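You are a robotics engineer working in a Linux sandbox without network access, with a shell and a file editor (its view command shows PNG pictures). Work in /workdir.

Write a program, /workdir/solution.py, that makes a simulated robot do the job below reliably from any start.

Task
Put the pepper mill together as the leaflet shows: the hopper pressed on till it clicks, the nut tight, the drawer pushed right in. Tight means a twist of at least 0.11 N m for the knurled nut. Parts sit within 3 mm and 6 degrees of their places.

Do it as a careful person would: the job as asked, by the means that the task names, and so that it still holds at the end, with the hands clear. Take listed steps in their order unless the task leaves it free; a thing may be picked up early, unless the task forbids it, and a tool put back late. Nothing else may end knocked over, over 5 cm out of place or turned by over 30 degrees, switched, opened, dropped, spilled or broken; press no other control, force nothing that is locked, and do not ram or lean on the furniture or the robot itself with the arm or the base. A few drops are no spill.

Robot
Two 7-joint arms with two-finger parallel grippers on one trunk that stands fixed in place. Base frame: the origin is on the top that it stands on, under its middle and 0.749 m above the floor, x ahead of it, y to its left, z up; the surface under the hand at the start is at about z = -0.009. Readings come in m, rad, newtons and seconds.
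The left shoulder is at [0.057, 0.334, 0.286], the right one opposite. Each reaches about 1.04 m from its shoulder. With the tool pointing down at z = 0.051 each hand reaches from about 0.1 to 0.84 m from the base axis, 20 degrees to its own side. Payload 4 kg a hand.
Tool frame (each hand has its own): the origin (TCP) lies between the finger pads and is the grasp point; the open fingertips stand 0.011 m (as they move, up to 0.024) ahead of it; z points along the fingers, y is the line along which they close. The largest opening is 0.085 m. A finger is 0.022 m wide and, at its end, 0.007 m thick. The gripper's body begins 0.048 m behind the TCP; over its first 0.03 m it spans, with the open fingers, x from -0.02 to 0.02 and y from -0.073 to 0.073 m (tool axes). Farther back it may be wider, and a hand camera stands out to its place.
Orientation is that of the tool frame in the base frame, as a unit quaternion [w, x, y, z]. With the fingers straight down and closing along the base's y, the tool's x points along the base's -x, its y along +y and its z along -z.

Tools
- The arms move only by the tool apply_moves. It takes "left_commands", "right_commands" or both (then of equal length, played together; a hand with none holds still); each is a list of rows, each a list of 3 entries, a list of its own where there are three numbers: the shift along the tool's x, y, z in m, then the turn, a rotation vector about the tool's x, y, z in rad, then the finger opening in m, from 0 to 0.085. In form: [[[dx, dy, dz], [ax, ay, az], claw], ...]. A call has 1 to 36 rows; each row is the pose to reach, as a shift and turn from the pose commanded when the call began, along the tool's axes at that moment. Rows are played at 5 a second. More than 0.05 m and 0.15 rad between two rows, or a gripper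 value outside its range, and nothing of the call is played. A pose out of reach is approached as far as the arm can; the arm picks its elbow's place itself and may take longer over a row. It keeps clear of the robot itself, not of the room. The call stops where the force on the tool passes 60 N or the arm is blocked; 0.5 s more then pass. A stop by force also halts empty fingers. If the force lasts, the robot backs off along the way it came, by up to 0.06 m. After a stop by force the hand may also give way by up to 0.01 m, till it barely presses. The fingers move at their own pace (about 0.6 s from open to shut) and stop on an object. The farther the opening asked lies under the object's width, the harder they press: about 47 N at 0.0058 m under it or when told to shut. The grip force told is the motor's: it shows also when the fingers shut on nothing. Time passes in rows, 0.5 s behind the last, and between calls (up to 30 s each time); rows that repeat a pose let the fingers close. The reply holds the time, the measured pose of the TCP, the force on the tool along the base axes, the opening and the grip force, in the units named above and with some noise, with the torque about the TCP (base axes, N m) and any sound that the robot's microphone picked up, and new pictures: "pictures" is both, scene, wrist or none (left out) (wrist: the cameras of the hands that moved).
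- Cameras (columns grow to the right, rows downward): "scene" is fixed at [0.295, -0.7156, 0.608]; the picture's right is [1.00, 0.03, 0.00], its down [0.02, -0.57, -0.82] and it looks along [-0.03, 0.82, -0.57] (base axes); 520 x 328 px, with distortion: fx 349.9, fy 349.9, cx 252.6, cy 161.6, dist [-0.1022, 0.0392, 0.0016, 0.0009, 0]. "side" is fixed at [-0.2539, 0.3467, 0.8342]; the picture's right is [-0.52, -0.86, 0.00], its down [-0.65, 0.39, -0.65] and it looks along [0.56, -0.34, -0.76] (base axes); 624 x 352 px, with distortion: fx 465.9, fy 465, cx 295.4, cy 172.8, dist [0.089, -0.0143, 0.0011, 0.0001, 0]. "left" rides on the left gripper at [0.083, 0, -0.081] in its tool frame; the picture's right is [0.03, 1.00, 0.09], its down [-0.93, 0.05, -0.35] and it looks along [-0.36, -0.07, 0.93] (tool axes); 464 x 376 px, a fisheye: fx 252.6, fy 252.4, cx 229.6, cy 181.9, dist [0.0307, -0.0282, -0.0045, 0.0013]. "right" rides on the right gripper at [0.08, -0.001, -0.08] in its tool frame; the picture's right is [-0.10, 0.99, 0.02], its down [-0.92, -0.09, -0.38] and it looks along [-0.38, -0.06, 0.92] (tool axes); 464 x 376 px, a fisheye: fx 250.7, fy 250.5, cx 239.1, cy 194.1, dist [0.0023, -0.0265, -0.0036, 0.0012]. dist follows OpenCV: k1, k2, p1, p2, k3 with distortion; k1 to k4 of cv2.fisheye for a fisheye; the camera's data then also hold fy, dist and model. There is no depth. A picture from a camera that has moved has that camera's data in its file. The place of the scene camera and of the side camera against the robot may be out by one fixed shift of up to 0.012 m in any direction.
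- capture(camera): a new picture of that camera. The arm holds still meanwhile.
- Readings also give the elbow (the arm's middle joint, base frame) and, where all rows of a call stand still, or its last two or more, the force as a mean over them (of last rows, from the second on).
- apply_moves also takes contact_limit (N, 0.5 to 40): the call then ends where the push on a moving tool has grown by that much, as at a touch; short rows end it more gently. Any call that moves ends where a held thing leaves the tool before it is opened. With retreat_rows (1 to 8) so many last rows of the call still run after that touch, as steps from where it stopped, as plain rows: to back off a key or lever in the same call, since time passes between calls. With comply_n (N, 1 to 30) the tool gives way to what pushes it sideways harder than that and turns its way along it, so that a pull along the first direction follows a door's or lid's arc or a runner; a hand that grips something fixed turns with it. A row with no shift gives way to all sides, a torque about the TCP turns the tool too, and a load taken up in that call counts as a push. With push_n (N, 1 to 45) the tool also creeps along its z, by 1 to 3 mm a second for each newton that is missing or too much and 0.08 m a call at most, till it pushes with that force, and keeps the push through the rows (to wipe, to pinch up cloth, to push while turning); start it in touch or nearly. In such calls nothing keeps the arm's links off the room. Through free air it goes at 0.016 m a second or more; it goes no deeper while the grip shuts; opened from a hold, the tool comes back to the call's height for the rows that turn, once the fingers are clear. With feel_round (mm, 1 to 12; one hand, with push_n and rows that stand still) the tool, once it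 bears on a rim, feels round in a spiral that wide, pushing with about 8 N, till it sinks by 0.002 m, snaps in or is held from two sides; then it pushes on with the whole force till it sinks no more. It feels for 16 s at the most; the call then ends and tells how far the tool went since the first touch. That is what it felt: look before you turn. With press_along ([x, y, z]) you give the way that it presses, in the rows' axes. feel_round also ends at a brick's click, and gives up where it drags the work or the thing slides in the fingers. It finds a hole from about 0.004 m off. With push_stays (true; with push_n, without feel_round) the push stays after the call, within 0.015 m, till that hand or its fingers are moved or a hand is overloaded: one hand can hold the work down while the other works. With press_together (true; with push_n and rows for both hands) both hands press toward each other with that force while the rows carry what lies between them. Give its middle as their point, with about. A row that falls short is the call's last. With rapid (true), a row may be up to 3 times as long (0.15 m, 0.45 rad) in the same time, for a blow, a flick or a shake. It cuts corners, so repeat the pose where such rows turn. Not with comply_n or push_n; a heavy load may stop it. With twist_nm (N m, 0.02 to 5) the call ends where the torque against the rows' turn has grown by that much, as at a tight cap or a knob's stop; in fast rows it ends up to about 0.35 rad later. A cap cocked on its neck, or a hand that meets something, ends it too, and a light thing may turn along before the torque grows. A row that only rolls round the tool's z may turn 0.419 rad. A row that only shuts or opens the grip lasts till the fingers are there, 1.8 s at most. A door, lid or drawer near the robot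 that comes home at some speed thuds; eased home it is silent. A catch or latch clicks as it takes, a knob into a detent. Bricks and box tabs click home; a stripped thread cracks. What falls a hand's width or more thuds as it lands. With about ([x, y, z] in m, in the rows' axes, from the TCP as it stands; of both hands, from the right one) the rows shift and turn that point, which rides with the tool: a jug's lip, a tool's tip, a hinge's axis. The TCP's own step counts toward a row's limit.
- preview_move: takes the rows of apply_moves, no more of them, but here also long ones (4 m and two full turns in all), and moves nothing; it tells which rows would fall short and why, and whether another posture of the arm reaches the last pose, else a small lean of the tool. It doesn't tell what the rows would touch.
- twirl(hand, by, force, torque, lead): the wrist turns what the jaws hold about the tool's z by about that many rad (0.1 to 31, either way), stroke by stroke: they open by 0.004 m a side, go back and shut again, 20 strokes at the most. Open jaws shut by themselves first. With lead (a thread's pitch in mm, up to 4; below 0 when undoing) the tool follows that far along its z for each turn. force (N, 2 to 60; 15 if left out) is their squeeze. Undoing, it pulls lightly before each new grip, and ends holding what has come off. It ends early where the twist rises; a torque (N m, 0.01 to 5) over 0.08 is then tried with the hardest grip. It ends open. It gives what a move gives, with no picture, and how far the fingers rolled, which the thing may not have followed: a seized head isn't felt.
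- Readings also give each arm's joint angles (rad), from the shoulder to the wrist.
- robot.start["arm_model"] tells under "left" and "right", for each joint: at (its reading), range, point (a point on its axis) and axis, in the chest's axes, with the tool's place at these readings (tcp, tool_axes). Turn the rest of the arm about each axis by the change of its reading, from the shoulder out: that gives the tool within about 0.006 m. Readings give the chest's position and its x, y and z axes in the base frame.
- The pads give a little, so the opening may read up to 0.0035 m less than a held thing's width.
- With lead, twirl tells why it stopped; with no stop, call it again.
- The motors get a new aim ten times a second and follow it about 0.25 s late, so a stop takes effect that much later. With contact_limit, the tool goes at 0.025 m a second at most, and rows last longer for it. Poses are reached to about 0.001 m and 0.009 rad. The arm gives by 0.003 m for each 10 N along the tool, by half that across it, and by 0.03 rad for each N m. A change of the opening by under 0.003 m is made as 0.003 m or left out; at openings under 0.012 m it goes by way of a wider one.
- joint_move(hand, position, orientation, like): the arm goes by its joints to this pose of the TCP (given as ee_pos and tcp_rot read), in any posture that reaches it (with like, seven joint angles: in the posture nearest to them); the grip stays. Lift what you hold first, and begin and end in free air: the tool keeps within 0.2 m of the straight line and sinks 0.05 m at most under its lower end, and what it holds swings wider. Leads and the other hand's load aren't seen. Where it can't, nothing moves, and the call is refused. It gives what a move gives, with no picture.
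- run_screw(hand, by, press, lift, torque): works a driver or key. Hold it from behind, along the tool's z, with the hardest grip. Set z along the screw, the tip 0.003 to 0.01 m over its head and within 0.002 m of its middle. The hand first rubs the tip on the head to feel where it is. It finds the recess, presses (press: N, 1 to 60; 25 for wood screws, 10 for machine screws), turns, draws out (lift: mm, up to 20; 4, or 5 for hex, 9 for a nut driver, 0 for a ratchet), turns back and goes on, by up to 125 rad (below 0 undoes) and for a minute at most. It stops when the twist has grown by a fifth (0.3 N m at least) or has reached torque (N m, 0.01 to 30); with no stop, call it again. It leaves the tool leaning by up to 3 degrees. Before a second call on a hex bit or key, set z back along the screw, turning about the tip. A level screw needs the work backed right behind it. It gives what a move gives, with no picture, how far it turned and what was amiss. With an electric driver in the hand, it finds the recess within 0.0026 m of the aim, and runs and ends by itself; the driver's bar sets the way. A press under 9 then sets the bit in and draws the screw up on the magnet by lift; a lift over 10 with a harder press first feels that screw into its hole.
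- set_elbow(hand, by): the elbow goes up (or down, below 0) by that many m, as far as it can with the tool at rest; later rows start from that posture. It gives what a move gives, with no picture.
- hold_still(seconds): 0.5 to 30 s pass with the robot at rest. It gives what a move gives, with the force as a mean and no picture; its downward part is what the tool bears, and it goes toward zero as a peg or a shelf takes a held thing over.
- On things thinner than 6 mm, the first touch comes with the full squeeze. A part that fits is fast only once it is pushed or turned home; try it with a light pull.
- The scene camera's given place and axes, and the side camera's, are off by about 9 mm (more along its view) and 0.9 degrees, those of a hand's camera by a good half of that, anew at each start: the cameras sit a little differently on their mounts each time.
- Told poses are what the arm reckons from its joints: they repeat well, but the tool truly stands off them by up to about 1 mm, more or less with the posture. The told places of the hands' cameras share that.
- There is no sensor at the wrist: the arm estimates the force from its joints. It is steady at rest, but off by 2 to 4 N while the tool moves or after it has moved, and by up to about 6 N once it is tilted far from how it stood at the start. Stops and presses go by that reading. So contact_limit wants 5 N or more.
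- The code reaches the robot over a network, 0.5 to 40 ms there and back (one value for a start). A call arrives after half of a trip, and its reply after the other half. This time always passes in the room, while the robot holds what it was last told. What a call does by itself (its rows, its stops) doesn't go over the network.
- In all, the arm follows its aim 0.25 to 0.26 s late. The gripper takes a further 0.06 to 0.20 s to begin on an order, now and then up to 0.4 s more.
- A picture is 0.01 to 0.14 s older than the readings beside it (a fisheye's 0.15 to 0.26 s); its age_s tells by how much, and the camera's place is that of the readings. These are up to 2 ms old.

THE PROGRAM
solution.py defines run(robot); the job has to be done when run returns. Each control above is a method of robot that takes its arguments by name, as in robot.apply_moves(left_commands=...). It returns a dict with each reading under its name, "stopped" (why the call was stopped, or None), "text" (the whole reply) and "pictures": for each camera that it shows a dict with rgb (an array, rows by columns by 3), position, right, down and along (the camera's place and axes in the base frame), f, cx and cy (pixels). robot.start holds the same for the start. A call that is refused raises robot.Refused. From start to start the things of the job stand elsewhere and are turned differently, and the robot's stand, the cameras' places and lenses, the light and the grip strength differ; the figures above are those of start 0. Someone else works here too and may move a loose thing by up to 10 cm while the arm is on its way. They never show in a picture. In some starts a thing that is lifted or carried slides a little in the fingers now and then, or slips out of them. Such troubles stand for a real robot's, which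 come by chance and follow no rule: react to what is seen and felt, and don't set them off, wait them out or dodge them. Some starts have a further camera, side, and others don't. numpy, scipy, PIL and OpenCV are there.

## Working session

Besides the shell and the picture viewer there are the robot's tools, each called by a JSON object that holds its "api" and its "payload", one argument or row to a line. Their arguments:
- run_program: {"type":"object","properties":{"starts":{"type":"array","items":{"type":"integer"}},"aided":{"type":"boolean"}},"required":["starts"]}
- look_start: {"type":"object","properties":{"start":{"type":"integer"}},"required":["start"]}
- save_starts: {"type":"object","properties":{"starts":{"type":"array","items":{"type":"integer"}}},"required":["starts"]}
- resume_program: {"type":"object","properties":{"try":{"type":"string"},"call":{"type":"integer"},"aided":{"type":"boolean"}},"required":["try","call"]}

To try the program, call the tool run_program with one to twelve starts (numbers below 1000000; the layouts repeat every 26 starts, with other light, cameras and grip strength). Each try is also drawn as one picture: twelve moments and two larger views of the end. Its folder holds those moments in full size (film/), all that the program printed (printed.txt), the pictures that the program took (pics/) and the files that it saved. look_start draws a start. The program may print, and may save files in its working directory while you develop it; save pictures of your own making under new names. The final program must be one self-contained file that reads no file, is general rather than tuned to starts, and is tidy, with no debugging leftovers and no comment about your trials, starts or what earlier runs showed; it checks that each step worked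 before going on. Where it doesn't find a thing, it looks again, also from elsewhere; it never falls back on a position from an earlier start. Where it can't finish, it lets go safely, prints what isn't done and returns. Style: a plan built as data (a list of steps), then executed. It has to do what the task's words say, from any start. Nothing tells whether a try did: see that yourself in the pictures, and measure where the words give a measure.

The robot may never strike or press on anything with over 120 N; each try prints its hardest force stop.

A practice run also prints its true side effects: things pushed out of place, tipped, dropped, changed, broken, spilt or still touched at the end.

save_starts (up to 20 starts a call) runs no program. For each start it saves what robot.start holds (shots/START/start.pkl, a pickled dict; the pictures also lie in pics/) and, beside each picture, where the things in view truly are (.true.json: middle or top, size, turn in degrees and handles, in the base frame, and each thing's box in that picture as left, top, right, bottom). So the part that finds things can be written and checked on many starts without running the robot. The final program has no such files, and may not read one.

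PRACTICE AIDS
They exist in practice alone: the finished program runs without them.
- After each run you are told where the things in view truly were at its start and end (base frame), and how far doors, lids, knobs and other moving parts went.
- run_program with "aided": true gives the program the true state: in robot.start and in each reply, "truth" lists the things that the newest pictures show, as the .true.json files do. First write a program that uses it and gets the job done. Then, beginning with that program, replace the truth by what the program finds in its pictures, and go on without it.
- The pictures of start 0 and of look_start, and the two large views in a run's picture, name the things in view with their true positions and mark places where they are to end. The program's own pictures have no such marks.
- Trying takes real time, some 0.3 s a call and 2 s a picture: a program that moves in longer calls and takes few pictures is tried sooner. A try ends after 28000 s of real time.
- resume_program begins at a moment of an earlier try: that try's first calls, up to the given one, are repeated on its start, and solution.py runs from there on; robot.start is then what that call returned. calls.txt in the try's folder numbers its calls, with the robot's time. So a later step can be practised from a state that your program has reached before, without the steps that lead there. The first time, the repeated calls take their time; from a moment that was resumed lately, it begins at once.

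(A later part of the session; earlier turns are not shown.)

```bash
cd /workdir && cat dev/src/50_scene.py
```

```text
# ---------------------------------------------------------------------------- the scene

GAUGE_SPREAD = np.r_[MOUNT_SPREAD, MOUNT_SPREAD, 0.01, 0.04]
SURE = 0.19  # the least merit of a part that is found anew


class Scene:
    """What is known of the table: its height, the parts' size and poses, and what is in the way."""

    def __init__(self, fixed):
        self.gauge = np.r_[np.zeros(13), 1.0]  # the two cameras' mounts, the table's height, the size
        self.known = np.diag(GAUGE_SPREAD ** -2.0)
        self.fixed, self.boards, self.clutter = list(fixed), [], None
        self.places = {}  # the poses of the things on the table
        self.mounted = {}  # the poses of the parts in the mill, in the case's frame

    @property
    def table(self):
        return self.gauge[12]

    @property
    def size(self):
        return self.gauge[13]

    def solids_of(self, kind):
        frames = {kind: self.places[kind]}
        if kind is CASE:
            frames.update({part: self.places[CASE] @ seat for part, seat in self.mounted.items()})
        return [solid.moved(frame, self.size) for part, frame in frames.items() for solid in part.shape.solids]

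    def solids(self, *but):
        return self.fixed + self.boards + [solid for kind in self.places if kind not in but
                                           for solid in self.solids_of(kind)]

    def points_of(self, kind, frame=None):
        return carry(self.places[kind] if frame is None else frame, kind.shape.points * self.size)

    def in_mill(self, x=0.0, z=0.0, turn=0.0):
        """A pose given in the case's frame, in mm at the usual size."""
        return spun(self.places[CASE] @ pose(np.array([x, 0, z]) * MM * self.size), turn)

    def study(self, views):
        """Works out the cameras' mounts and all that stands on the table from views over it."""
        self.known, self.places = np.diag(GAUGE_SPREAD ** -2.0), {}
        self.known[:12, :12], points = calibrate(views, self.gauge[:12])
        self.boards, chart = find_boards(points), None
        for kind in ON_THE_TABLE:
            chart = chart or self.chart(kind, views, (0.45, 0, 0), 0.72)
            if self.search(kind, chart) and kind in (LID, CASE):
                self.places[kind] = self.fit(kind.shape, self.places[kind], views, 0.01, learn=True)[0]
                chart = None
        self.clutter = Clutter(views, self.table, self.solids())

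    def set_table(self, height):
        """Takes in the table's height as it was felt, which also fixes the cameras' depth."""
        weight = np.eye(14)[12] / 0.0004 ** 2
        self.known += np.diag(weight)
        self.gauge += np.linalg.solve(self.known, weight * (height - self.table))
        for frame in self.places.values():
            frame[2, 3] = self.table

    def fit(self, shape, frame, views, reach=0.006, free=(0, 1, 5), learn=False, blockers=()):
        """Moves a shape's pose till its outline lies on edges of the pictures.

        Returns the pose and the share of the outline that does. `free` picks from the three shifts
        and three turns; with `learn`, the cameras, the table and the size are adjusted too.
        """
        change, before, support = np.zeros(6), self.gauge.copy(), 0.0
        spread = np.where(np.isin(range(6), free), [0.01] * 3 + [0.2] * 3, 1e-6)
        prior = linalg.block_diag(np.diag(spread ** -2.0), *[self.known] * learn)

        def moved():
            return pose(place_of(frame) + change[:3] + UP * (self.table - before[12]),
                        rotation(change[3:]) @ frame[:3, :3])

        def misses():
            now = moved()
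            return np.concatenate([((view.project(carry(now, points * self.size)) - edge) * across).sum(1)
                                   for view, points, edge, across in found])

        for share in (1, 1, 0.7, 0.5, 0.35, 0.25, 0.15, 0, 0):
            found, clarity, widths = [], [], []
            for view in views:
                now = moved()
                points, directions, sharp = shape.outline(carry(np.linalg.inv(now), [view.place])[0] / self.size)
                spots = carry(now, points * self.size)
                pixels = view.project(spots)
                keep = (sample(view.usable, pixels) > 0.99) & in_sight(spots, view.place, blockers, 0.3)
                if keep.sum() < 8:
                    continue
                along = unit(view.project(spots + 1e-4 * directions @ now[:3, :3].T) - pixels)
                across = np.where(sharp[:, None], along[:, ::-1] * (1, -1), along)[keep]
                width = max(1.0, share * reach * view.focal[0] / length(view.place - spots.mean(0)))
                offset, clear = view.edges_near(pixels[keep], across, width)
                found.append((view, points[keep], pixels[keep] + offset[:, None] * across, across))
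                clarity.append(clear)
                widths.append(np.full(len(clear), width))
            if not found:
                self.gauge[:] = before
                return frame, 0.0
            miss, jacobian = slopes(misses, [change] + [self.gauge] * learn)
            weights = np.concatenate(clarity) / (1 + (miss / np.concatenate(widths)) ** 2) ** 2
            weighted, support = jacobian.T * weights, weights.mean()
            known = prior + weighted @ jacobian
            step = np.linalg.solve(known, prior @ np.r_[change, self.gauge - before][:len(prior)] + weighted @ miss)
            change -= step[:6]
            self.gauge[:len(step) - 6] -= step[6:]
        if learn:
            self.known = np.linalg.inv(np.linalg.inv(known)[6:, 6:])
        return moved(), support

    def vacant(self, kind, points):
        """Which points lie clear of all known things but this one."""
        return clearance(self.solids(kind), points[..., None, :], 0.007) > 0

    def likeness(self, kind, frame, views):
        """How well the tones at a pose are those of this kind of part, from 0 to 1."""
        score = 1.0
        for points, tone, shows in self.looks_of(kind).patches:
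            points = carry(frame, points * self.size)
            tones, seen = tones_at(views, points)
            share = tones[:, tone] * seen / (seen.sum() + 1e-9)
            score *= share.sum() if shows else 1 - share[self.vacant(kind, points)].sum()
        return score

    def candidates(self, kind, chart, count=5):
        """The upright poses at which a chart's tones are most like those of this kind of part."""
        vacant = self.vacant(kind, chart.cells + 0.004 * UP)
        best, best_yaw = np.zeros(vacant.shape), np.zeros(vacant.shape)
        for yaw in np.arange(0, 2 * np.pi / kind.sides, 0.16) if kind.sides else [0.0]:
            score = 1.0
            for points, tone, shows in self.looks_of(kind).patches:
                share = chart.mean_over(points @ about(2, yaw).T * self.size, tone, vacant)
                score = score * (share if shows else 1 - share)
            best_yaw[score > best] = yaw
            best = np.maximum(best, score)
        peaks = (best == ndimage.maximum_filter(best, 11)) & (best > 0.05)
        peaks &= vacant & (chart.layer(0)[1] > 0.1)
        if CASE in self.places:
            peaks &= length(chart.cells - place_of(self.places[CASE])) < 0.85
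        return pose(chart.cells[peaks], about(2, best_yaw[peaks]))[np.argsort(-best[peaks])[:count]]

    def chart(self, kind, views, middle, half):
        if kind is not CASE and CASE in self.places:
            views = [view.without(self.points_of(CASE)) for view in views]
        return Chart(views, (middle[0], middle[1], self.table), half)

    def looks_of(self, kind):
        return MILL if kind is CASE and HOPPER in self.mounted else kind

    def measure(self, kind, guess, views, learn=False):
        """A part's pose near a guess, and the merit of that match."""
        blockers = self.solids_of(CASE)[3:] if kind is CASE and self.mounted else ()
        frame, support = self.fit(self.looks_of(kind).shape, guess, views, learn=learn, blockers=blockers)
        return frame, support * self.likeness(kind, frame, views)

    def search(self, kind, chart):
        """Looks for a part all over a chart and notes its pose; tells whether it is there."""
        found = []
        for guess in self.candidates(kind, chart):
            views = sorted(chart.views, key=lambda view: -tones_at([view], place_of(guess))[1])[:4]
            found += [self.measure(kind, spun(guess, turn), views) for turn in around(1 + (kind is DRAWER))]
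        frame, merit = max(found, key=lambda entry: entry[1], default=(None, 0))
        note("search", kind.name, sorted((round(m, 2) for _, m in found), reverse=True)[:3])  # DEBUG
        if merit < SURE:
            return False
        if kind.sides == 4 and kind in self.places:
            turn = yaw_of(self.places[kind]) - yaw_of(frame)
            frame = spun(frame, turn - wrap(4 * turn) / 4)
        self.places[kind] = frame
        return True

    def track(self, kind, views):
        """Brings a part's pose up to date, also if it has been moved; tells whether it is seen."""
        frame, merit = self.measure(kind, self.places[kind], views)
        note("track", kind.name, len(views), round(merit, 2), (frame - self.places[kind])[:2, 3] * 1000)  # DEBUG
        if merit > SURE:
            self.places[kind] = frame
            return True
        if self.search(kind, self.chart(kind, views, place_of(frame), 0.17)):
            return True
        if merit > 0.1:
            self.places[kind] = frame
        return merit > 0.1

    def lintel_shade(self, frame, views):
        """How much darker a case's face is under the drawer's lintel than over it; None if unseen."""
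        spots = [(39, y, z) for z in (45.5, 47.5, 36, 38.5) for y in range(-21, 22, 3)]
        spots, shades = carry(frame, np.array(spots) * MM * self.size), []
        for view in views:
            pixels, toward = view.project(spots), view.place - spots.mean(0)
            if (unit(toward) @ frame[:3, 0] > 0.33 and sample(view.usable, pixels).min() > 0.99
                    and in_sight(spots, view.place, self.solids(CASE), 0.3).all()):
                over, under = sample(view.rgb.mean(-1), pixels).reshape(2, -1).mean(1) + 2
                shades.append(np.log(over / under))
        return np.median(shades) if shades else None


class Chart:
    """The tones of some views, laid out over a square of the table at any height."""
    STEP = 0.002

    def __init__(self, views, middle, half):
        ticks = np.arange(-half, half, self.STEP)
        self.cells = np.stack(np.meshgrid(ticks, ticks, [0], indexing="ij"), -1)[:, :, 0] + middle
        self.views, self.layers = views, {}

    def layer(self, height):
        height = round(height, 3)
        if height not in self.layers:
            self.layers[height] = tones_at(self.views, self.cells + height * UP)
        return self.layers[height]

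    def mean_over(self, points, tone, mask):
        """For each cell, the mean of a tone over these level points round it."""
        steps = np.round(points[:, :2] / self.STEP).astype(int)
        reach = np.abs(steps).max()
        kernel = np.zeros((2 * reach + 1,) * 2, np.float32)
        np.add.at(kernel, tuple((steps + reach).T), 1 / len(points))
        return cv2.filter2D(np.float32(self.layer(points[0, 2])[0][..., tone] * mask), -1, kernel)


def find_boards(points):
    """Solids for the leaflets, which show as steeply sloping planes among the matched points."""
    boards, chance = [], np.random.default_rng(0)
    points = points[points[:, 2] > 0.015]
    while len(points) > 30 and len(boards) < 3:
        seeds = points[chance.integers(len(points), size=(3, 4000))]
        normals = unit(np.cross(seeds[1] - seeds[0], seeds[2] - seeds[0]))
        steep = np.abs(np.abs(normals[:, 2]) - 0.5) < 0.2
        normals, seeds = normals[steep], seeds[0, steep]
        offsets = points - seeds[:, None]
        near = (np.abs(np.einsum("ijk,ik->ij", offsets, normals)) < 0.005) & (length(offsets) < 0.42)
        if not len(near):
            break
        on = points[near[(near @ (1 + 3 * (points[:, 2] > 0.12))).argmax()]]
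        normal = np.linalg.svd(on - on.mean(0), full_matrices=False)[2][2]
        normal = normal * np.sign(normal[2])
        sideways = unit(np.cross(UP, normal))
        on = on[np.argsort(on @ sideways)]
        on = max(np.split(on, np.nonzero(np.diff(on @ sideways) > 0.1)[0] + 1), key=len)
        if (on[:, 2] > 0.1).sum() < 15:
            break
        left, right = np.percentile(on @ sideways, (0.5, 99.5))
        upward = np.cross(normal, sideways)
        middle = on.mean(0) + upward * (0.145 - on[:, 2].mean()) / upward[2]
        middle += sideways * ((left + right) / 2 - middle @ sideways) - 0.05 * normal
        half = (right - left) / 2 + np.clip(0.42 - (right - left), 0.03, 0.12)
        boards.append(Solid(pose(middle, np.column_stack([sideways, upward, normal])),
                            (half, 0.16 / upward[2], 0.054)))
        points = points[boards[-1].distance(points) > 0.02]
    return boards


class Clutter:
    """The rough room taken by things that are not known solids, and by whatever may stand well
    outside the stretch of table that the known things span."""
    STEP, CORNER = 0.01, np.array([-0.5, -1.0, 0.0])
    frame, half = pose(), (2, 2, 2)

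    def __init__(self, views, table, solids):
        feet = np.array([place_of(solid.frame)[:2] for solid in solids if solid.frame[2, 3] < 0.2])
        self.sides = spatial.ConvexHull(feet, qhull_options="QJ").equations
        cells = np.moveaxis(np.indices((180, 200, 1)), 0, -1)[:, :, 0] * self.STEP + self.CORNER
        heights = 0.4 * (self.outside(cells) > 0.2)
        standing = (heights == 0) & (tones_at(views, cells)[1] > 0.01)
        for height in (0.0, 0.05):
            standing &= clearance(solids, (cells + height * UP)[:, :, None], 0.018 + 0.4 * height) > 0
        for height in np.arange(0.005, 0.14, 0.02):
            standing &= tones_at(views, cells + (table + height) * UP)[0][..., BARE] < 0.3
            heights[standing] = height + 0.015
        filled = np.arange(60) * self.STEP < heights[..., None]
        self.gaps = (ndimage.distance_transform_edt(~filled) - 0.5) * self.STEP
        self.gaps -= 0.2 * self.STEP * ndimage.distance_transform_edt(filled)

    def outside(self, points):
        return (points[..., :2] @ self.sides[:, :2].T + self.sides[:, 2]).max(-1)

    def spots(self, table, step, beyond):
        """Places on a grid over the known stretch of table, reaching this far beyond it."""
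        spots = np.mgrid[-0.2:1.1:step, -0.9:0.9:step, table:table + 0.5].reshape(3, -1).T
        return spots[self.outside(spots) < beyond]

    def distance(self, points):
        indices = np.moveaxis((points - self.CORNER) / self.STEP, -1, 0)
        return ndimage.map_coordinates(self.gaps, indices, order=1, mode="nearest")
```

```bash
cd /workdir && cat dev/src/60_hands.py
```

```text
# ---------------------------------------------------------------------------- looking and handling

SAFE_HEIGHT = 0.37
STATIONS = [(0.37, 0.33, 0.0), (0.37, 0.33, -2.0), (0.62, 0.28, 0.0), (0.56, 0.2, 2.4),
            (0.5, 0.05, -1.5), (0.3, 0.08, 0.0), (0.18, 0.05, -1.5)]  # x, y, heading; mirrored on the right
LEANS = (0.0, 0.15, -0.15, 0.3, -0.3, 0.45, -0.45, 0.6, -0.6, 0.8, -0.8)
OUT = 100.0  # the strain of a pose that cannot be taken


@dataclass
class Hold:
    """Which arm takes a part and how, and to which pose it can bring it that way."""
    kind: Kind
    arm: Arm
    grip: Grip
    lean: float
    tool: np.ndarray  # in the part's frame
    goal: np.ndarray


class Handler:
    """Finds, picks up and puts down the parts, by poses that are in reach and have room."""

    def __init__(self, robot):
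        self.rig = Rig(robot)
        self.scene = Scene(self.rig.fixed_solids())
        self.worker = None  # the arm that works over the mill
        self.held = None
        self.barred = {arm: [] for arm in self.rig.arms}  # poses that an arm failed to take

    def strain(self, arm, tools, opening, but=(), extra=()):
        """How awkward tool poses are: 0 with room and reach to spare, OUT or more if impossible."""
        scene = self.scene
        postures, margin = arm.solve(tools)
        strain = np.where(margin > 0.02, 1 - ramp(margin, 0, 0.3), OUT)
        strain += 1.5 - 1.5 * ramp(postures[..., 5], 0.1, 0.4) + ramp(np.abs(postures[..., 4]), 1.1, 1.5)
        for pose_failed in self.barred[arm]:
            change = np.linalg.inv(pose_failed) @ tools
            strain += 4 * (length(place_of(change)) < 0.06) * (np.trace(change, axis1=-2, axis2=-1) > 3.95)
        inside = margin > 0.02
        if inside.any():
            centres, radii = arm.balls(tools[inside], opening)
            room = clearance(scene.solids(*but) + list(extra), centres, radii)
            room = np.minimum(room, (centres[..., 2] - radii - scene.table)[:, radii > 0.01].min(1))
            own = clearance(scene.fixed + list(extra), centres, radii)
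            cost = OUT * (room < 0.001) + 3 * (1 - ramp(room, 0, 0.012)) + 3 * (1 - ramp(own, 0, 0.035))
            if scene.clutter:
                cost += (0.012 - clearance([scene.clutter], centres, radii)).clip(0) * 200
            strain[inside] += cost
        return strain

    def in_the_way(self, arm):
        return self.scene.solids() + self.rig.other(arm).solids() + [self.scene.clutter] * bool(self.scene.clutter)

    def park(self, arm):
        arm.park(self.in_the_way(arm))

    def go(self, arm, tool, alone=True):
        if alone:
            self.park(self.rig.other(arm))
        try:
            arm.travel(tool, self.in_the_way(arm))
        except Setback:
            self.barred[arm].append(tool)
            raise

    def look(self, arm):
        picture = self.rig.call("capture", camera=arm.name)["pictures"][arm.name]
        fingers = hand_balls(arm.width)
        fingers = fingers[fingers[:, 2] > -0.09]
        columns = [(*each.shoulder[:2], z, 0.048) for each in self.rig.arms for z in np.arange(0.04, 0.3, 0.04)]
        hidden = np.vstack([np.c_[carry(arm.tool, fingers[:, :3]), fingers[:, 3] + 0.001], columns])
        first = 6 * self.rig.arms.index(arm)
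        view = View(picture, self.scene.gauge[first:first + 6], hidden)
        keep(self, arm, picture, hidden)  # DEBUG
        return view

    def viewpoint(self, arm, target, heading, backs):
        """The best pose from which the hand points at a target with its camera on a given side."""
        back, lean, toward = (grid.ravel() for grid in np.meshgrid(backs, (0, 0.25, 0.5, 0.75), around(8)))
        tools = pose(target, hand_axes(heading, lean, toward)) @ pose(-back[:, None] * UP)
        cost = self.strain(arm, tools, arm.width) + 3 * lean + 10 * (back - backs[0])
        cost += OUT * (tools[:, 2, 3] < target[2] + backs[0] - 0.02)
        sight = np.linspace(target + 0.01 * UP, carry(tools, [CAMERA])[:, 0], 20, axis=1)
        cost += OUT * (clearance(self.scene.fixed + self.scene.boards, sight, 0.004) < 0)
        return cost.min(), tools[cost.argmin()]

    def tour(self, arm, viewpoints):
        """Views from those viewpoints that can be taken, in the order that spares the wrist."""
        tools = sorted((tool for cost, tool in viewpoints if cost < 8), key=lambda tool: arm.solve(tool)[0][6])
        views = []
        for tool in tools[::-1] if arm.posture[6] > 0 else tools:
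            self.go(arm, tool)
            views.append(self.look(arm))
        if not views:
            raise Setback(f"the {arm.name} hand has no place to look from")
        return views

    def look_round(self, arm, target, backs=(0.06, 0.1, 0.15)):
        """Views of a target from two opposite sides."""
        options = [self.viewpoint(arm, target, heading, backs) for heading in around(12)]
        pairs = zip(options[:6], options[6:])
        return self.tour(arm, min(pairs, key=lambda pair: sum(min(cost, 8) for cost, _ in pair)))

    def overlook(self, target):
        """Views of a place from high above, by the arm that gets there best."""
        backs = SAFE_HEIGHT + np.array([0, 0.05, 0.12])
        costs = [sum(min(self.viewpoint(arm, target, heading, backs)[0], 8) for heading in around(6))
                 for arm in self.rig.arms]
        if min(costs) >= 48:
            return []
        arm = self.rig.arms[np.argmin(costs)]
        self.open_wide(arm)
        return self.look_round(arm, target, backs)

    def open_wide(self, arm):
        if arm.claw < WIDE_OPEN and not (self.held and self.held.arm is arm):
            self.rise(arm, WIDE_OPEN)
            arm.fingers(WIDE_OPEN)

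    def rise(self, arm, opening):
        """Lifts the hand till it has room for this opening."""
        lifts = np.arange(0, 0.2, 0.02)
        roomy = arm.room(shifted(arm.tool, lifts[:, None] * UP), self.scene.solids(), opening) > 0.012
        if roomy.argmax():
            arm.nudge(lifts[roomy.argmax()] * UP, 0.02)

    def find(self, kind):
        """Searches the table from above, going outward from where the part was last seen."""
        scene, views = self.scene, []
        last = scene.places.get(kind, scene.places.get(CASE, pose((0.3, 0, 0))))
        spots = scene.clutter.spots(scene.table, 0.04, 0.13)
        spots = spots[scene.vacant(kind, spots + 0.004 * UP)]
        spots = spots[np.argsort(length(spots - place_of(last)))]
        while len(spots) and len(views) < 24:
            target, spots = spots[0], spots[length(spots - spots[0]) > 0.07]
            fresh = self.overlook(target)
            if fresh:
                chart = scene.chart(kind, fresh, target, 0.33)
                if scene.search(kind, chart):
                    return
                views += chart.views
                spots = spots[tones_at(views, spots)[1] < 0.5]
        raise Setback(f"the {kind.name} was not found")

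    def inspect(self, arm, kind):
        """Measures a part from close by, and sees whether the things round it have been moved."""
        scene = self.scene
        points = scene.points_of(kind)
        target = np.r_[(points.min(0) + points.max(0))[:2] / 2, points[:, 2].max()]
        self.open_wide(arm)
        views = self.look_round(arm, target)
        if not scene.track(kind, views):
            self.find(kind)
            raise Setback(f"the {kind.name} was not where it had been seen")
        for other, frame in list(scene.places.items()):
            if other is not kind and other.patches and tones_at(views, scene.points_of(other))[1].min() > 0.15:
                if scene.likeness(other, frame, views) < 0.15:
                    scene.search(other, scene.chart(other, views, place_of(frame), 0.17))
        return views

    def choose_hold(self, kind, goals, costs=0.0, arms=None, grips=None, leans=LEANS):
        """The easiest way to take a part to one of the goals, each a run of its poses; or None."""
        scene, best, least = self.scene, None, 14.0
        frame, but = scene.places[kind], (kind, BLOCK) if kind is SPINDLE else (kind,)
        raised = shifted(frame, np.outer((0, 0.05), UP))[:, None]
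        for lean, arm, grip in itertools.product(leans, arms or self.rig.arms, grips or kind.grips):
            width, holds = grip.width * MM * scene.size, grip.holds(scene.size, lean)
            taking = self.strain(arm, raised @ holds, width + grip.spare * MM, but).max(0)
            taking += 4 * abs(lean) + (lean != 0) + 0.5 * (arm is not self.worker) + 1.5 * kind.grips.index(grip)
            for index in np.argsort(taking)[:3 if kind.sides == 0 else 8]:
                if taking[index] < least:
                    total = self.strain(arm, goals @ holds[index], width + 0.008, but).max(1) + costs
                    if taking[index] + total.min() < least:
                        least = taking[index] + total.min()
                        best = Hold(kind, arm, grip, lean, holds[index], goals[total.argmin(), -1])
        note("hold", kind.name, best and (best.arm.name, best.lean, best.grip.width), round(least, 2))  # DEBUG
        return best

    def take(self, hold, views):
        """Picks a part up, after a last look from just above it."""
        scene, kind, arm = self.scene, hold.kind, hold.arm
        width = hold.grip.width * MM * scene.size
        above = max(0.045, scene.points_of(kind)[:, 2].max() - scene.table - hold.grip.z * MM + 0.02) * UP
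        self.go(arm, shifted(scene.places[kind] @ hold.tool, above))
        seen = BLOCK if kind is SPINDLE else kind
        view, before = self.look(arm), scene.places[seen]
        if tones_at([view], scene.points_of(seen))[1].mean() > 0.03:
            if not scene.track(seen, [view]) or length(place_of(scene.places[seen] - before)) > 0.005:
                raise Setback(f"the {seen.name} has moved")
            scene.places[seen] = scene.measure(seen, before, views + [view], learn=seen is not NUT)[0]
        if kind is SPINDLE:
            scene.places[kind] = shifted(scene.places[kind], place_of(scene.places[seen] - before))
        check(self, seen)  # DEBUG
        tool = scene.places[kind] @ hold.tool
        arm.fingers(width + hold.grip.spare * MM)
        try:
            tool = self.reach_down(hold, tool)
        except Setback:
            self.barred[arm].append(tool)
            raise
        arm.fingers(width - 0.008)
        note("grip", kind.name, round(arm.width * 1000, 1), round(width * 1000, 1), step_between(tool, arm.tool)[0] * 1000)  # DEBUG
        if abs(arm.width - width + 0.0008) > 0.003:
            raise Setback(f"the fingers did not close on the {kind.name} as they should")
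        frame = tool @ np.linalg.inv(hold.tool)
        closing = arm.tool[:3, 1]
        frame = shifted(frame, closing * (place_of(arm.tool - tool) @ closing))
        hold.tool, self.held = np.linalg.inv(frame) @ arm.tool, hold
        points = scene.points_of(kind, np.linalg.inv(hold.tool))
        points = points[::len(points) // 60 + 1]
        arm.load = np.c_[points, np.full(len(points), 0.001)]
        del scene.places[kind]
        if arm.nudge(0.03 * UP, 0.01) or arm.width < width - 0.004:
            raise Setback(f"the {kind.name} did not come up")

    def reach_down(self, hold, tool):
        """Lowers the open hand round a part; for a flat part, it feels for the table."""
        arm, width = hold.arm, hold.grip.width * MM * self.scene.size
        if hold.grip.z > 2:
            arm.home_in(tool)
        else:
            arm.home_in(shifted(tool, 0.002 * UP))
            if arm.creep(shifted(tool, -0.01 * UP), 0.001, 6):
                rise = hold.grip.z * MM + fingertips(width) - fingertips(arm.width)
                note("table felt", (arm.tool[2, 3] + rise - tool[2, 3]) * 1000)  # DEBUG
                if arm.tool[2, 3] + rise > tool[2, 3] + 0.0035:
                    raise Setback(f"the fingers came down on the {hold.kind.name}")
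                tool = shifted(tool, (arm.tool[2, 3] + rise - tool[2, 3]) * UP)
            arm.nudge(0.009 * UP, 0.01)
            for gap in (0.003, 0.001, 0.0):
                arm.line(shifted(tool, gap * UP))
        if not arm.is_at(tool, 0.0025, 0.04):
            raise Setback(f"the {arm.name} hand did not get down to the {hold.kind.name}")
        return tool

    @property
    def held_frame(self):
        return self.held.arm.tool @ np.linalg.inv(self.held.tool)

    def let_go(self, spare=0.012):
        arm, self.held = self.held.arm, None
        arm.load = arm.load[:0]
        arm.fingers(arm.width + spare)

    def put_down(self, frame):
        hold = self.held
        tool = frame @ hold.tool
        self.go(hold.arm, shifted(tool, 0.03 * UP))
        if not hold.arm.creep(shifted(tool, 0.005 * UP), 0.005):
            hold.arm.creep(shifted(tool, -0.001 * UP), 0.001, 6)
        self.scene.places[hold.kind] = frame
        self.let_go(hold.grip.spare * MM)
        hold.arm.nudge(0.05 * UP, 0.015)

    def free_spots(self, kind, radius):
        """Places on the table for a part, and for each how cramped it would stand there."""
        scene = self.scene
        spots = scene.clutter.spots(scene.table, 0.025, 0.0)
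        gap = clearance(scene.solids(kind) + [scene.clutter], spots[:, None] + 0.01 * UP, radius)
        return spots[gap > 0.006], 2 - 2 * ramp(gap[gap > 0.006], 0, 0.045)

    def upright_strain(self, arm, spots, height, but=()):
        """For each spot, the mean strain of an upright hand that turns round above it."""
        tools = pose(spots[:, None] + height * UP, hand_axes(around(12)))
        return np.sort(self.strain(arm, tools, 0.05, but).clip(None, 6), 1)[:, :9].mean(1)

    def handy_places(self, kind):
        """Poses on the table from which the worker can take a part well, and their costs."""
        spots, costs = self.free_spots(kind, length(kind.shape.points[:, :2]).max())
        costs += 2 * self.upright_strain(self.worker, spots, 0.03, [kind])
        costs += 2 * length(spots - place_of(self.scene.places[CASE]))
        best = np.argsort(costs)[:40]
        goals = pose(spots[best, None], about(2, around(12)))
        return goals.reshape(-1, 1, 4, 4), np.repeat(costs[best], 12)

    def fetch(self, kind, goals, **limits):
        """Looks at a part and picks it up so that it can reach a goal; tells whether there is a way.

        `goals` is called anew after the look and gives the runs of poses and their costs.
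        """
        scene, seen = self.scene, BLOCK if kind is SPINDLE else kind
        if seen not in scene.places:
            self.find(seen)
        arms, views = None, None
        for _ in range(2):
            if kind is SPINDLE:
                scene.places[kind] = shifted(scene.places[BLOCK], 0.0048 * scene.size * UP)
            hold = self.choose_hold(kind, *goals(), arms=arms, **limits)
            if hold is None:
                return False
            if views is None:
                arms, before = [hold.arm], scene.places[seen]
                views = self.inspect(hold.arm, seen)
                if length(place_of(scene.places[seen] - before)) > 0.025:
                    raise Setback(f"the {seen.name} has been moved")
        self.take(hold, views)
        return True
```

```bash
cd /workdir && cat dev/src/70_steps.py
```

```text
# ---------------------------------------------------------------------------- the steps

DRAWER_OUT, DRAWER_LET_GO, DRAWER_HOME = 88, 34, 5.5  # its middle's distance from the mill's axis, mm
SEARCH = np.vstack([np.zeros(3), 0.0008 * level(around(6)), 0.0016 * level(around(8))])


class Assembler(Handler):
    """The steps of the job. Each checks its own result and raises a Setback if that is amiss."""

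    def survey(self):
        scene, views = self.scene, []
        for arm in self.rig.arms:
            arm.nudge(max(0.01, SAFE_HEIGHT - arm.tool[2, 3]) * UP)
        for arm in self.rig.arms:
            for x, y, heading in STATIONS:
                heading *= arm.side
                self.go(arm, pose((x, y * arm.side, SAFE_HEIGHT), hand_axes(heading, 0.18, heading)))
                views.append(self.look(arm))
        scene.study(views)
        count = len(views)
        for frame in list(scene.places.values()):
            if tones_at(views, place_of(frame))[1] < 1.3:
                views += self.overlook(place_of(frame))
        if len(views) > count:
            scene.study(views)
        for kind in ON_THE_TABLE:
            if kind not in scene.places:
                self.find(kind)
        scene.clutter = Clutter(views, scene.table, scene.solids())

    def feel_table(self):
        scene = self.scene
        spots, costs = self.free_spots(None, 0.02)
        costs = [costs + self.upright_strain(arm, spots, 0.03) + 2 * length(spots - place_of(scene.places[CASE]))
                 for arm in self.rig.arms]
        side, index = np.unravel_index(np.argmin(costs), np.shape(costs))
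        arm, spot = self.rig.arms[side], spots[index]
        tools = pose(spot + fingertips(0) * UP, hand_axes(around(12)))
        tool = tools[self.strain(arm, tools, 0).argmin()]
        self.go(arm, shifted(tool, 0.1 * UP))
        if tones_at([self.look(arm)], spot + disc(0, 0, 5, 15, 25))[0][:, BARE].mean() < 0.8:
            self.barred[arm] += list(tools)
            raise Setback("something lies where the table was to be felt")
        arm.fingers(0)
        arm.line(shifted(tool, 0.035 * UP), 0.02)
        arm.creep(shifted(tool, -0.025 * UP), 0.003)
        if not self.rig.reply["stopped"] or arm.tool[2, 3] > tool[2, 3] + 0.02:
            raise Setback("the table was not felt where it was seen")
        note("table", scene.table, arm.tool[2, 3] - fingertips(0))  # DEBUG
        scene.set_table(arm.tool[2, 3] - fingertips(0))
        arm.nudge(0.1 * UP, 0.02)

    def find_front(self):
        """Looks at the four faces of the case to see which has the drawer's opening."""
        scene = self.scene
        faces = [scene.in_mill(z=80, turn=turn) for turn in around(4)]
        for arm in self.rig.arms:
            self.open_wide(arm)
        options = {arm: [min((self.viewpoint(arm, place_of(face) + 0.07 * level(heading), heading, (0.06, 0.1, 0.15))
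                              for heading in yaw_of(face) + np.array([0, 0.4, -0.4])), key=lambda option: option[0])
                         for face in faces] for arm in self.rig.arms}
        arm = min(options, key=lambda arm: sum(min(cost, 8) for cost, _ in options[arm]))
        views = self.tour(arm, options[arm])
        if not scene.track(CASE, views[-1:]):
            self.find(CASE)
        if length(place_of(scene.in_mill(z=80) - faces[0])) > 0.015:
            raise Setback("the case has been moved")
        scene.places[CASE] = scene.measure(CASE, scene.places[CASE], views, learn=True)[0]
        shades = [scene.lintel_shade(scene.in_mill(turn=turn), views) for turn in around(4)]
        note("shades", shades)  # DEBUG
        fronts = [turn for turn, shade in zip(around(4), shades) if (shade or 0) > 0.25]
        fronts = fronts or [turn for turn, shade in zip(around(4), shades) if shade is None]
        if len(fronts) == 1:
            scene.places[CASE] = scene.in_mill(turn=fronts[0])
        check(self, CASE)  # DEBUG
        return len(fronts) == 1

    def post_poses(self, worker, spot, but=()):
        """Poses in which the other hand's shut fingers stand in the way of the crank, and their strain."""
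        size, helper = self.scene.size, self.rig.other(worker)
        toward, lean, roll = (grid.ravel() for grid in np.meshgrid(around(24), (1.2, 1.35, 1.5), around(4)))
        tools = pose(spot + (141 * UP - 47 * level(toward)) * MM * size, hand_axes(toward + roll, lean, toward))
        tools = tools @ pose(-fingertips(0) * UP)
        over = pose(spot + 0.16 * size * UP, hand_axes(bearing(spot - worker.shoulder)))
        sweep = worker.solids(over) + [rod(place_of(over) + 0.068 * UP, place_of(over) + 0.2 * UP, 0.105)]
        strain = np.maximum(self.strain(helper, tools, 0, (*but, CASE), sweep),
                            self.strain(helper, shifted(tools, 0.06 * UP), 0, (*but, CASE)))
        return tools, strain + 0.3 * np.abs(np.sin(roll))

    def lane_strain(self, frames, but):
        """For poses of the case, the strain of sliding the drawer in."""
        size, grip = self.scene.size, DRAWER.grips[0]
        lane = frames[:, None] @ pose(np.outer((DRAWER_OUT, DRAWER_HOME + 20), (MM * size, 0, 0)) + 0.01 * UP)
        holds = np.array([grip.holds(size, lean * way)[index] for lean in (0.3, 0.45, 0.6)
                          for index, way in ((0, -1), (1, 1))])
        strain = np.min([self.strain(arm, lane[:, :, None] @ holds, 0.075, but).max(1).min(1)
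                         for arm in self.rig.arms], 0)
        gap = clearance(self.scene.solids(*but) + [self.scene.clutter], self.scene.points_of(DRAWER, lane[:, 0]), 0)
        return strain + 8 * (1 - ramp(gap, 0, 0.02))

    def work_places(self):
        """Poses of the case at which the job can be done, with their costs and workers; its own is first."""
        scene, here = self.scene, self.scene.places[CASE]
        gone = (CASE, SPINDLE, RING, HOPPER, LID, CRANK, NUT)
        spots, costs = self.free_spots(CASE, 0.066 * scene.size)
        spots, costs = np.vstack([place_of(here), spots]), np.r_[-1.5, costs + 3 * length(spots - place_of(here))]
        upright = np.array([sum(self.upright_strain(arm, spots, z, gone) for z in (0.11, 0.19))
                            for arm in self.rig.arms])
        options = []
        for index in [0, *1 + np.argsort((costs + upright.min(0))[1:])[:40]]:
            both = [upright[side, index] + self.post_poses(arm, spots[index], gone)[1].min()
                    for side, arm in enumerate(self.rig.arms)]
            frames = pose(spots[index], about(2, yaw_of(here) + around(16 if index else 1)))
            total = costs[index] + min(both) + self.lane_strain(frames, (*gone, DRAWER))
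            options += [(frame, cost, self.rig.arms[np.argmin(both)]) for frame, cost in zip(frames, total)]
        return options[:1] + sorted(options[1:], key=lambda option: option[1])[:150]

    def stand_case(self):
        """Sees to it that the case stands where both hands can work on it."""
        for moves in range(3):
            front_known = self.find_front()
            options = self.work_places()
            note("places", [(o[0][:2, 3], round(float(yaw_of(o[0])), 2), round(o[1], 2), o[2].name) for o in options[:2]])  # DEBUG
            _, cost, self.worker = options[0]
            frames, costs, _ = map(np.array, zip(*options[1:]))
            if front_known and cost < costs.min() + moves:
                return
            if self.fetch(CASE, lambda: (frames[:, None], costs - costs.min())):
                self.put_down(self.held.goal)
            elif front_known and cost < OUT / 2:
                return
        raise Setback("there is no place to work on the case")

    def pick_for_mill(self, kind, route):
        """Picks a part up so that it can follow a route in the mill; if need be, by way of a handier place."""
        if self.held:
            return
        limits = dict(grips=kind.grips[:1], leans=LEANS if kind in (SPINDLE, DRAWER) else [0.0])
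        for _ in range(3):
            if self.fetch(kind, lambda: (route(), 0.0), **limits):
                return
            if kind is SPINDLE or not self.fetch(kind, lambda: self.handy_places(kind)):
                break
            self.put_down(self.held.goal)
        raise Setback(f"there is no way to take the {kind.name} to the mill")

    def sight_mill(self, arm, tools):
        """Measures the case from these tool poses, which stand over it."""
        scene, views, before = self.scene, [], self.scene.places[CASE]
        for tool in tools:
            self.go(arm, tool)
            view = self.look(arm)
            views.append(view.without(scene.points_of(self.held.kind, self.held_frame)) if self.held else view)
            if not scene.track(CASE, views[-1:]):
                self.find(CASE)
            if length(place_of(scene.places[CASE] - before)) > 0.02:
                raise Setback("the case has been moved")
        scene.places[CASE] = scene.measure(CASE, scene.places[CASE], views, learn=len(views) > 1)[0]
        check(self, CASE)  # DEBUG
        return views

    def hover(self):
        """Brings the held part over the mill and measures the case from two sides; returns the part's turn."""
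        scene, hold = self.scene, self.held
        height, turn = 97 if hold.kind is SPINDLE else 158, yaw_of(hold.goal) - yaw_of(scene.places[CASE])
        tools = scene.in_mill(z=height, turn=turn + around(12)) @ hold.tool
        cost = self.strain(hold.arm, tools, hold.arm.width) + 1.5 * np.cos(around(12))
        views = self.sight_mill(hold.arm, tools[sorted({cost.argmin(), 0}, reverse=True)])
        return turn, views

    def lower_into_seat(self, tries):
        """Lowers the held part at one (shift, turn) after another till it sinks to its seat."""
        scene, hold, arm, kind = self.scene, self.held, self.held.arm, self.held.kind
        for shift, turn in tries:
            def tool(height):
                return shifted(scene.in_mill(z=height, turn=turn) @ hold.tool, shift)

            arm.line(tool(kind.entry + 14), 0.012)
            arm.home_in(tool(kind.entry + 3))
            touched = arm.creep(tool(kind.seat - 3))
            proud = (self.held_frame - scene.in_mill(z=kind.seat))[2, 3]
            note("lower", kind.name, shift * 1000, round(turn, 2), touched, round(proud * 1000, 1), (arm.tool - tool(0))[:2, 3] * 1000, arm.reading("contact_force"))  # DEBUG
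            if proud < 0.0028:
                return turn
            arm.nudge((tool(kind.entry + 12) - arm.tool)[2, 3] * UP, 0.008)
        raise Setback(f"the {kind.name} did not go into its seat")

    def press_till_click(self, arm):
        for force in (14, 24, 36):
            if "snap" in self.rig.heard or "click" in self.rig.heard:
                break
            arm.rest(12, push_n=force)
        note("heard", self.rig.heard, force)  # DEBUG

    def mount(self, kind):
        """Puts a part on the mill's axis."""
        scene = self.scene
        top = 97 if kind is SPINDLE else 158
        self.pick_for_mill(kind, lambda: np.stack([scene.in_mill(z=z, turn=around(12)) for z in (top + 10, top)], 1))
        arm = self.held.arm
        turn, views = self.hover()
        self.rig.heard = ""
        if kind is CRANK:
            turn = self.lower_into_seat((np.zeros(3), turn + 0.1 * step) for step in range(-8, 8))
        else:
            self.lower_into_seat((shift, turn) for shift in SEARCH)
        if kind is HOPPER:
            self.press_till_click(arm)
        self.let_go()
        scene.mounted[kind] = spun(pose(kind.seat * MM * scene.size * UP), turn)
        arm.nudge((scene.in_mill(z=205) - arm.tool)[2, 3] * UP, 0.015)
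        arm.fingers(WIDE_OPEN)
        self.look(arm)

    def over_mill(self, arm, height):
        """The upright poses over the mill's axis and their strain."""
        tools = pose(place_of(self.scene.in_mill(z=height)), hand_axes(around(12)))
        return tools, self.strain(arm, tools, arm.width, [CASE])

    def sight_crank(self):
        """Measures the case and the way that the crank points."""
        scene, arm = self.scene, self.worker
        self.open_wide(arm)
        tools, strain = self.over_mill(arm, 215)
        first = (strain[:6] + strain[6:]).argmin()
        views = self.sight_mill(arm, sorted(tools[[first, first + 6]], key=lambda t: abs(arm.solve(t)[0] - arm.posture)[6]))
        knob = disc(56.6, 20, 3, 7) * scene.size
        found = []
        for turn, droop in itertools.product(around(24), (0.05, 0.2)):
            guess = scene.in_mill(z=CRANK.seat + 1, turn=turn) @ pose(axes=about(1, droop))
            if tones_at(views, carry(guess, knob))[0][:, WARM].mean() > 0.5:
                found.append(scene.fit(CRANK.shape, guess, views, 0.008, free=(3, 4, 5)))
        frame, support = max(found, key=lambda entry: entry[1], default=(None, 0))
        note("crank", sorted(round(s, 2) for _, s in found)[::-1][:5], found and np.degrees([yaw_of(frame), tilt_of(frame)]))  # DEBUG
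        if support < 0.25:
            raise Setback("the crank is not seen on the mill")
        scene.mounted[CRANK] = np.linalg.inv(scene.places[CASE]) @ frame
        return frame

    def round_nut(self, tool):
        """Sets the worker's open fingers round the nut."""
        self.go(self.worker, shifted(tool, 0.035 * UP), alone=False)
        self.worker.fingers(0.034)
        self.worker.home_in(tool)

    def tighten_nut(self):
        """Screws the nut down while the other hand keeps the crank from turning along."""
        scene, arm, helper = self.scene, self.worker, self.rig.other(self.worker)
        crank = self.sight_crank()
        posts, strain = self.post_poses(arm, place_of(scene.places[CASE]))
        ahead = (yaw_of(crank) - bearing(-posts[:, :3, 2])) % (2 * np.pi)
        strain += 0.05 * ahead + OUT * (np.abs(wrap(ahead)) < 0.6)
        note("post", strain.min(), posts[strain.argmin()][:3].round(2).tolist(), helper.solve(posts[strain.argmin()]))  # DEBUG
        if strain.min() > OUT / 2:
            raise Setback("no hand can hold the crank")
        post = posts[strain.argmin()]
        helper.fingers(0)
        self.go(helper, shifted(post, 0.05 * UP))
        helper.home_in(post)
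        height, tight = NUT.seat + 2.5 + fingertips(0.0215) / MM, 0
        for _ in range(8):
            middle = place_of(scene.in_mill(z=height))
            self.round_nut(pose(middle, hand_axes(bearing(middle - arm.shoulder))))
            start = arm.tool
            reply = self.rig.call("twirl", hand=arm.name, by=12, force=20, torque=0.22, lead=1.0)
            note("twirl", reply["stopped"], reply.get("fingers rolled"), (arm.tool - start)[:3, 3] * 1000, arm.tool[:2, 2], self.rig.heard)  # DEBUG
            height = max(height + (arm.tool - start)[2, 3] / MM, 159)
            tight = tight + 1 if "torque" in str(reply["stopped"]) else 0
            arm.nudge(0.05 * UP, 0.015)
            if tight == 2:
                break
            scene.track(CASE, [self.look(arm)])
        self.park(arm)
        helper.nudge(0.006 * level(bearing(post[:3, 2]) + np.pi / 2) - 0.01 * post[:3, 2], 0.006)
        helper.nudge(0.05 * UP, 0.015)
        self.park(helper)
        if tight < 2:
            raise Setback("the nut did not come tight")

    def point_crank(self):
        """Turns the spindle by its nut till the crank points as on the leaflet."""
        scene, arm = self.scene, self.worker
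        for _ in range(4):
            crank = self.sight_crank()
            turn = wrap(yaw_of(scene.places[CASE]) + np.pi / 2 - yaw_of(crank))
            if abs(turn) < 0.04:
                return
            tools = self.over_mill(arm, 160)[0]
            runs = tools[:, None] @ pose(axes=about(2, np.linspace(0, -turn, int(abs(turn) / 0.13) + 2)))
            rolls = arm.solve(runs)[0][..., 6]
            run = runs[(self.strain(arm, runs, 0.034, [CASE]).max(1) + OUT * (np.ptp(rolls, axis=1) > 4)).argmin()]
            self.round_nut(run[0])
            arm.fingers(0.0215 * scene.size - 0.002)
            arm.follow(run[1:])
            arm.fingers(0.034)
            arm.nudge(0.05 * UP, 0.015)
        raise Setback("the crank does not point as on the leaflet")

    def insert_drawer(self):
        """Slides the drawer as far into the case as the fingers can follow."""
        scene = self.scene
        self.pick_for_mill(DRAWER, lambda: np.array([[scene.in_mill(x, DRAWER.seat + z) for x, z in (
            (DRAWER_OUT, 50), (DRAWER_OUT, 0), (DRAWER_LET_GO, 0))]]))
        hold, arm = self.held, self.held.arm

        def tool(x, z):
            return scene.in_mill(x, DRAWER.seat + z) @ hold.tool

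        self.sight_mill(arm, [tool(DRAWER_OUT + 20, 130), tool(DRAWER_OUT + 10, 70)])
        front = scene.places[CASE][:3, 0]
        self.go(arm, tool(DRAWER_OUT, 10))
        arm.home_in(tool(78, 3), front)
        arm.creep(tool(78, -4), 0.001, 6)
        floor = (arm.tool - tool(78, 0))[2, 3] / MM + 0.8
        note("floor", floor)  # DEBUG
        arm.nudge(0.006 * UP)
        arm.home_in(tool(76, floor), front)
        touched = arm.creep(tool(DRAWER_LET_GO, floor), 0.003)
        note("slid", touched, arm.reading("contact_force"))  # DEBUG
        self.let_go()
        scene.mounted[DRAWER] = np.linalg.inv(scene.places[CASE]) @ scene.in_mill(DRAWER_LET_GO, DRAWER.seat)
        arm.nudge(0.03 * front - 0.04 * arm.tool[:3, 2], 0.012)

    def sight_drawer(self, arm):
        """Measures the case from the front, and returns how far the drawer stands out of it."""
        scene = self.scene
        self.open_wide(arm)
        front = yaw_of(scene.places[CASE])
        options = [self.viewpoint(arm, place_of(scene.in_mill(100, 70)), front + turn, (0.05, 0.09, 0.13))
                   for turn in (0, 0.5, -0.5, 1.0, -1.0)]
        views = self.sight_mill(arm, [tool for cost, tool in sorted(options, key=lambda o: o[0])[:2]])
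        face = box((33.7, 39), 62.2, (0, 35.7)) + drum(7.4, 48.3, 54.3).at(0, 18.3, about(1, np.pi / 2))
        found = [scene.fit(face, scene.in_mill(x, DRAWER.seat), views, 0.004, blockers=scene.solids_of(CASE)[2:3])
                 for x in np.arange(DRAWER_HOME, 60, 5)]
        frame, support = max(found, key=lambda entry: entry[1])
        seat = np.linalg.inv(scene.places[CASE]) @ frame
        note("drawer", [round(s, 2) for _, s in found], place_of(seat) * 1000 / scene.size, yaw_of(seat))  # DEBUG
        if support < 0.2:
            raise Setback("the drawer is not seen in the case")
        scene.mounted[DRAWER] = seat
        return seat[0, 3] - DRAWER_HOME * MM * scene.size

    def push_drawer(self):
        """Pushes the drawer home by its knob, with shut fingers."""
        scene = self.scene
        lean, roll = (grid.ravel() for grid in np.meshgrid((0.3, 0.45, 0.6, 0.8), around(4)))
        fingers = pose(axes=hand_axes(roll, lean, np.pi)) @ pose(-fingertips(0) * UP)

        def strain(arm):
            return np.max([self.strain(arm, scene.in_mill(x, 25) @ fingers, 0, [CASE], scene.solids_of(CASE)[2:3])
                           for x in (68, 115)], 0) + 2 * np.abs(lean - 0.6) + np.abs(np.cos(roll)) * 0.3

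        arm = min(self.rig.arms, key=lambda arm: strain(arm).min() + length(place_of(arm.tool - scene.in_mill())))
        out = self.sight_drawer(arm)
        push = fingers[strain(arm).argmin()]
        arm.fingers(0)
        self.go(arm, scene.in_mill(82 + out / MM, 25) @ push)
        touched = arm.creep(scene.in_mill(58, 25) @ push, 0.003, 15)
        note("pushed", touched, arm.reading("contact_force"), self.rig.heard)  # DEBUG
        arm.nudge(0.025 * scene.places[CASE][:3, 0], 0.01)
        if self.sight_drawer(arm) > 0.0015:
            raise Setback("the drawer is not right in")

    def withdraw(self):
        for arm in sorted(self.rig.arms, key=lambda arm: -arm.tool[2, 3]):
            self.park(arm)

    def recover(self):
        """After a setback: frees the hands, so that the step can begin anew."""
        hold = self.held
        if hold and hold.arm.width < hold.grip.width * MM * self.scene.size - 0.005:
            self.scene.places[hold.kind] = pose((*place_of(self.held_frame)[:2], self.scene.table))
            self.let_go()
        for arm in sorted(self.rig.arms, key=lambda arm: -arm.tool[2, 3]):
            if not self.held and arm.width > arm.claw + 0.002:
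                arm.fingers(arm.width + 0.012)
            self.rise(arm, arm.width)
        if self.held and hold.kind is not SPINDLE:
            goals, costs = self.handy_places(hold.kind)
            self.put_down(goals[(costs + self.strain(hold.arm, goals[:, 0] @ hold.tool, hold.arm.width + 0.016)).argmin(), 0])


@dataclass
class Step:
    """What is to be the case afterward, the action that brings it about, and its arguments."""
    aim: str
    action: callable
    arguments: tuple = ()
    tries: int = 5


PLAN = [
    Step("the parts found", Assembler.survey, tries=2),
    Step("the table's height felt", Assembler.feel_table),
    Step("the case in reach of both hands", Assembler.stand_case),
    Step("the spindle in the case", Assembler.mount, (SPINDLE,)),
    Step("the burr ring in the case", Assembler.mount, (RING,)),
    Step("the hopper clicked on", Assembler.mount, (HOPPER,)),
    Step("the lid on the hopper", Assembler.mount, (LID,)),
    Step("the crank on the spindle's square", Assembler.mount, (CRANK,)),
    Step("the nut on the thread", Assembler.mount, (NUT,)),
    Step("the nut tight", Assembler.tighten_nut),
    Step("the crank pointing as on the leaflet", Assembler.point_crank),
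    Step("the drawer in its opening", Assembler.insert_drawer),
    Step("the drawer right in", Assembler.push_drawer),
    Step("the hands clear", Assembler.withdraw),
]


def carry_out(assembler, step):
    """Tries a step till it has worked; tells whether it has."""
    for attempt in range(step.tries):
        try:
            note("==", step.aim, assembler.rig.readings["time"], CALLS[0])  # DEBUG
            if attempt:
                assembler.recover()
            step.action(assembler, *step.arguments)
            return True
        except Setback as setback:
            print(f"{step.aim}: {setback}")
            note("!!", setback)  # DEBUG
    return False


def run(robot):
    assembler = Assembler(robot)
    for number, step in enumerate(PLAN):
        if not carry_out(assembler, step):
            print("Not done:", "; ".join(left.aim for left in PLAN[number:-1]))
            carry_out(assembler, PLAN[-1])
            return
    print("The pepper mill is put together.")
```

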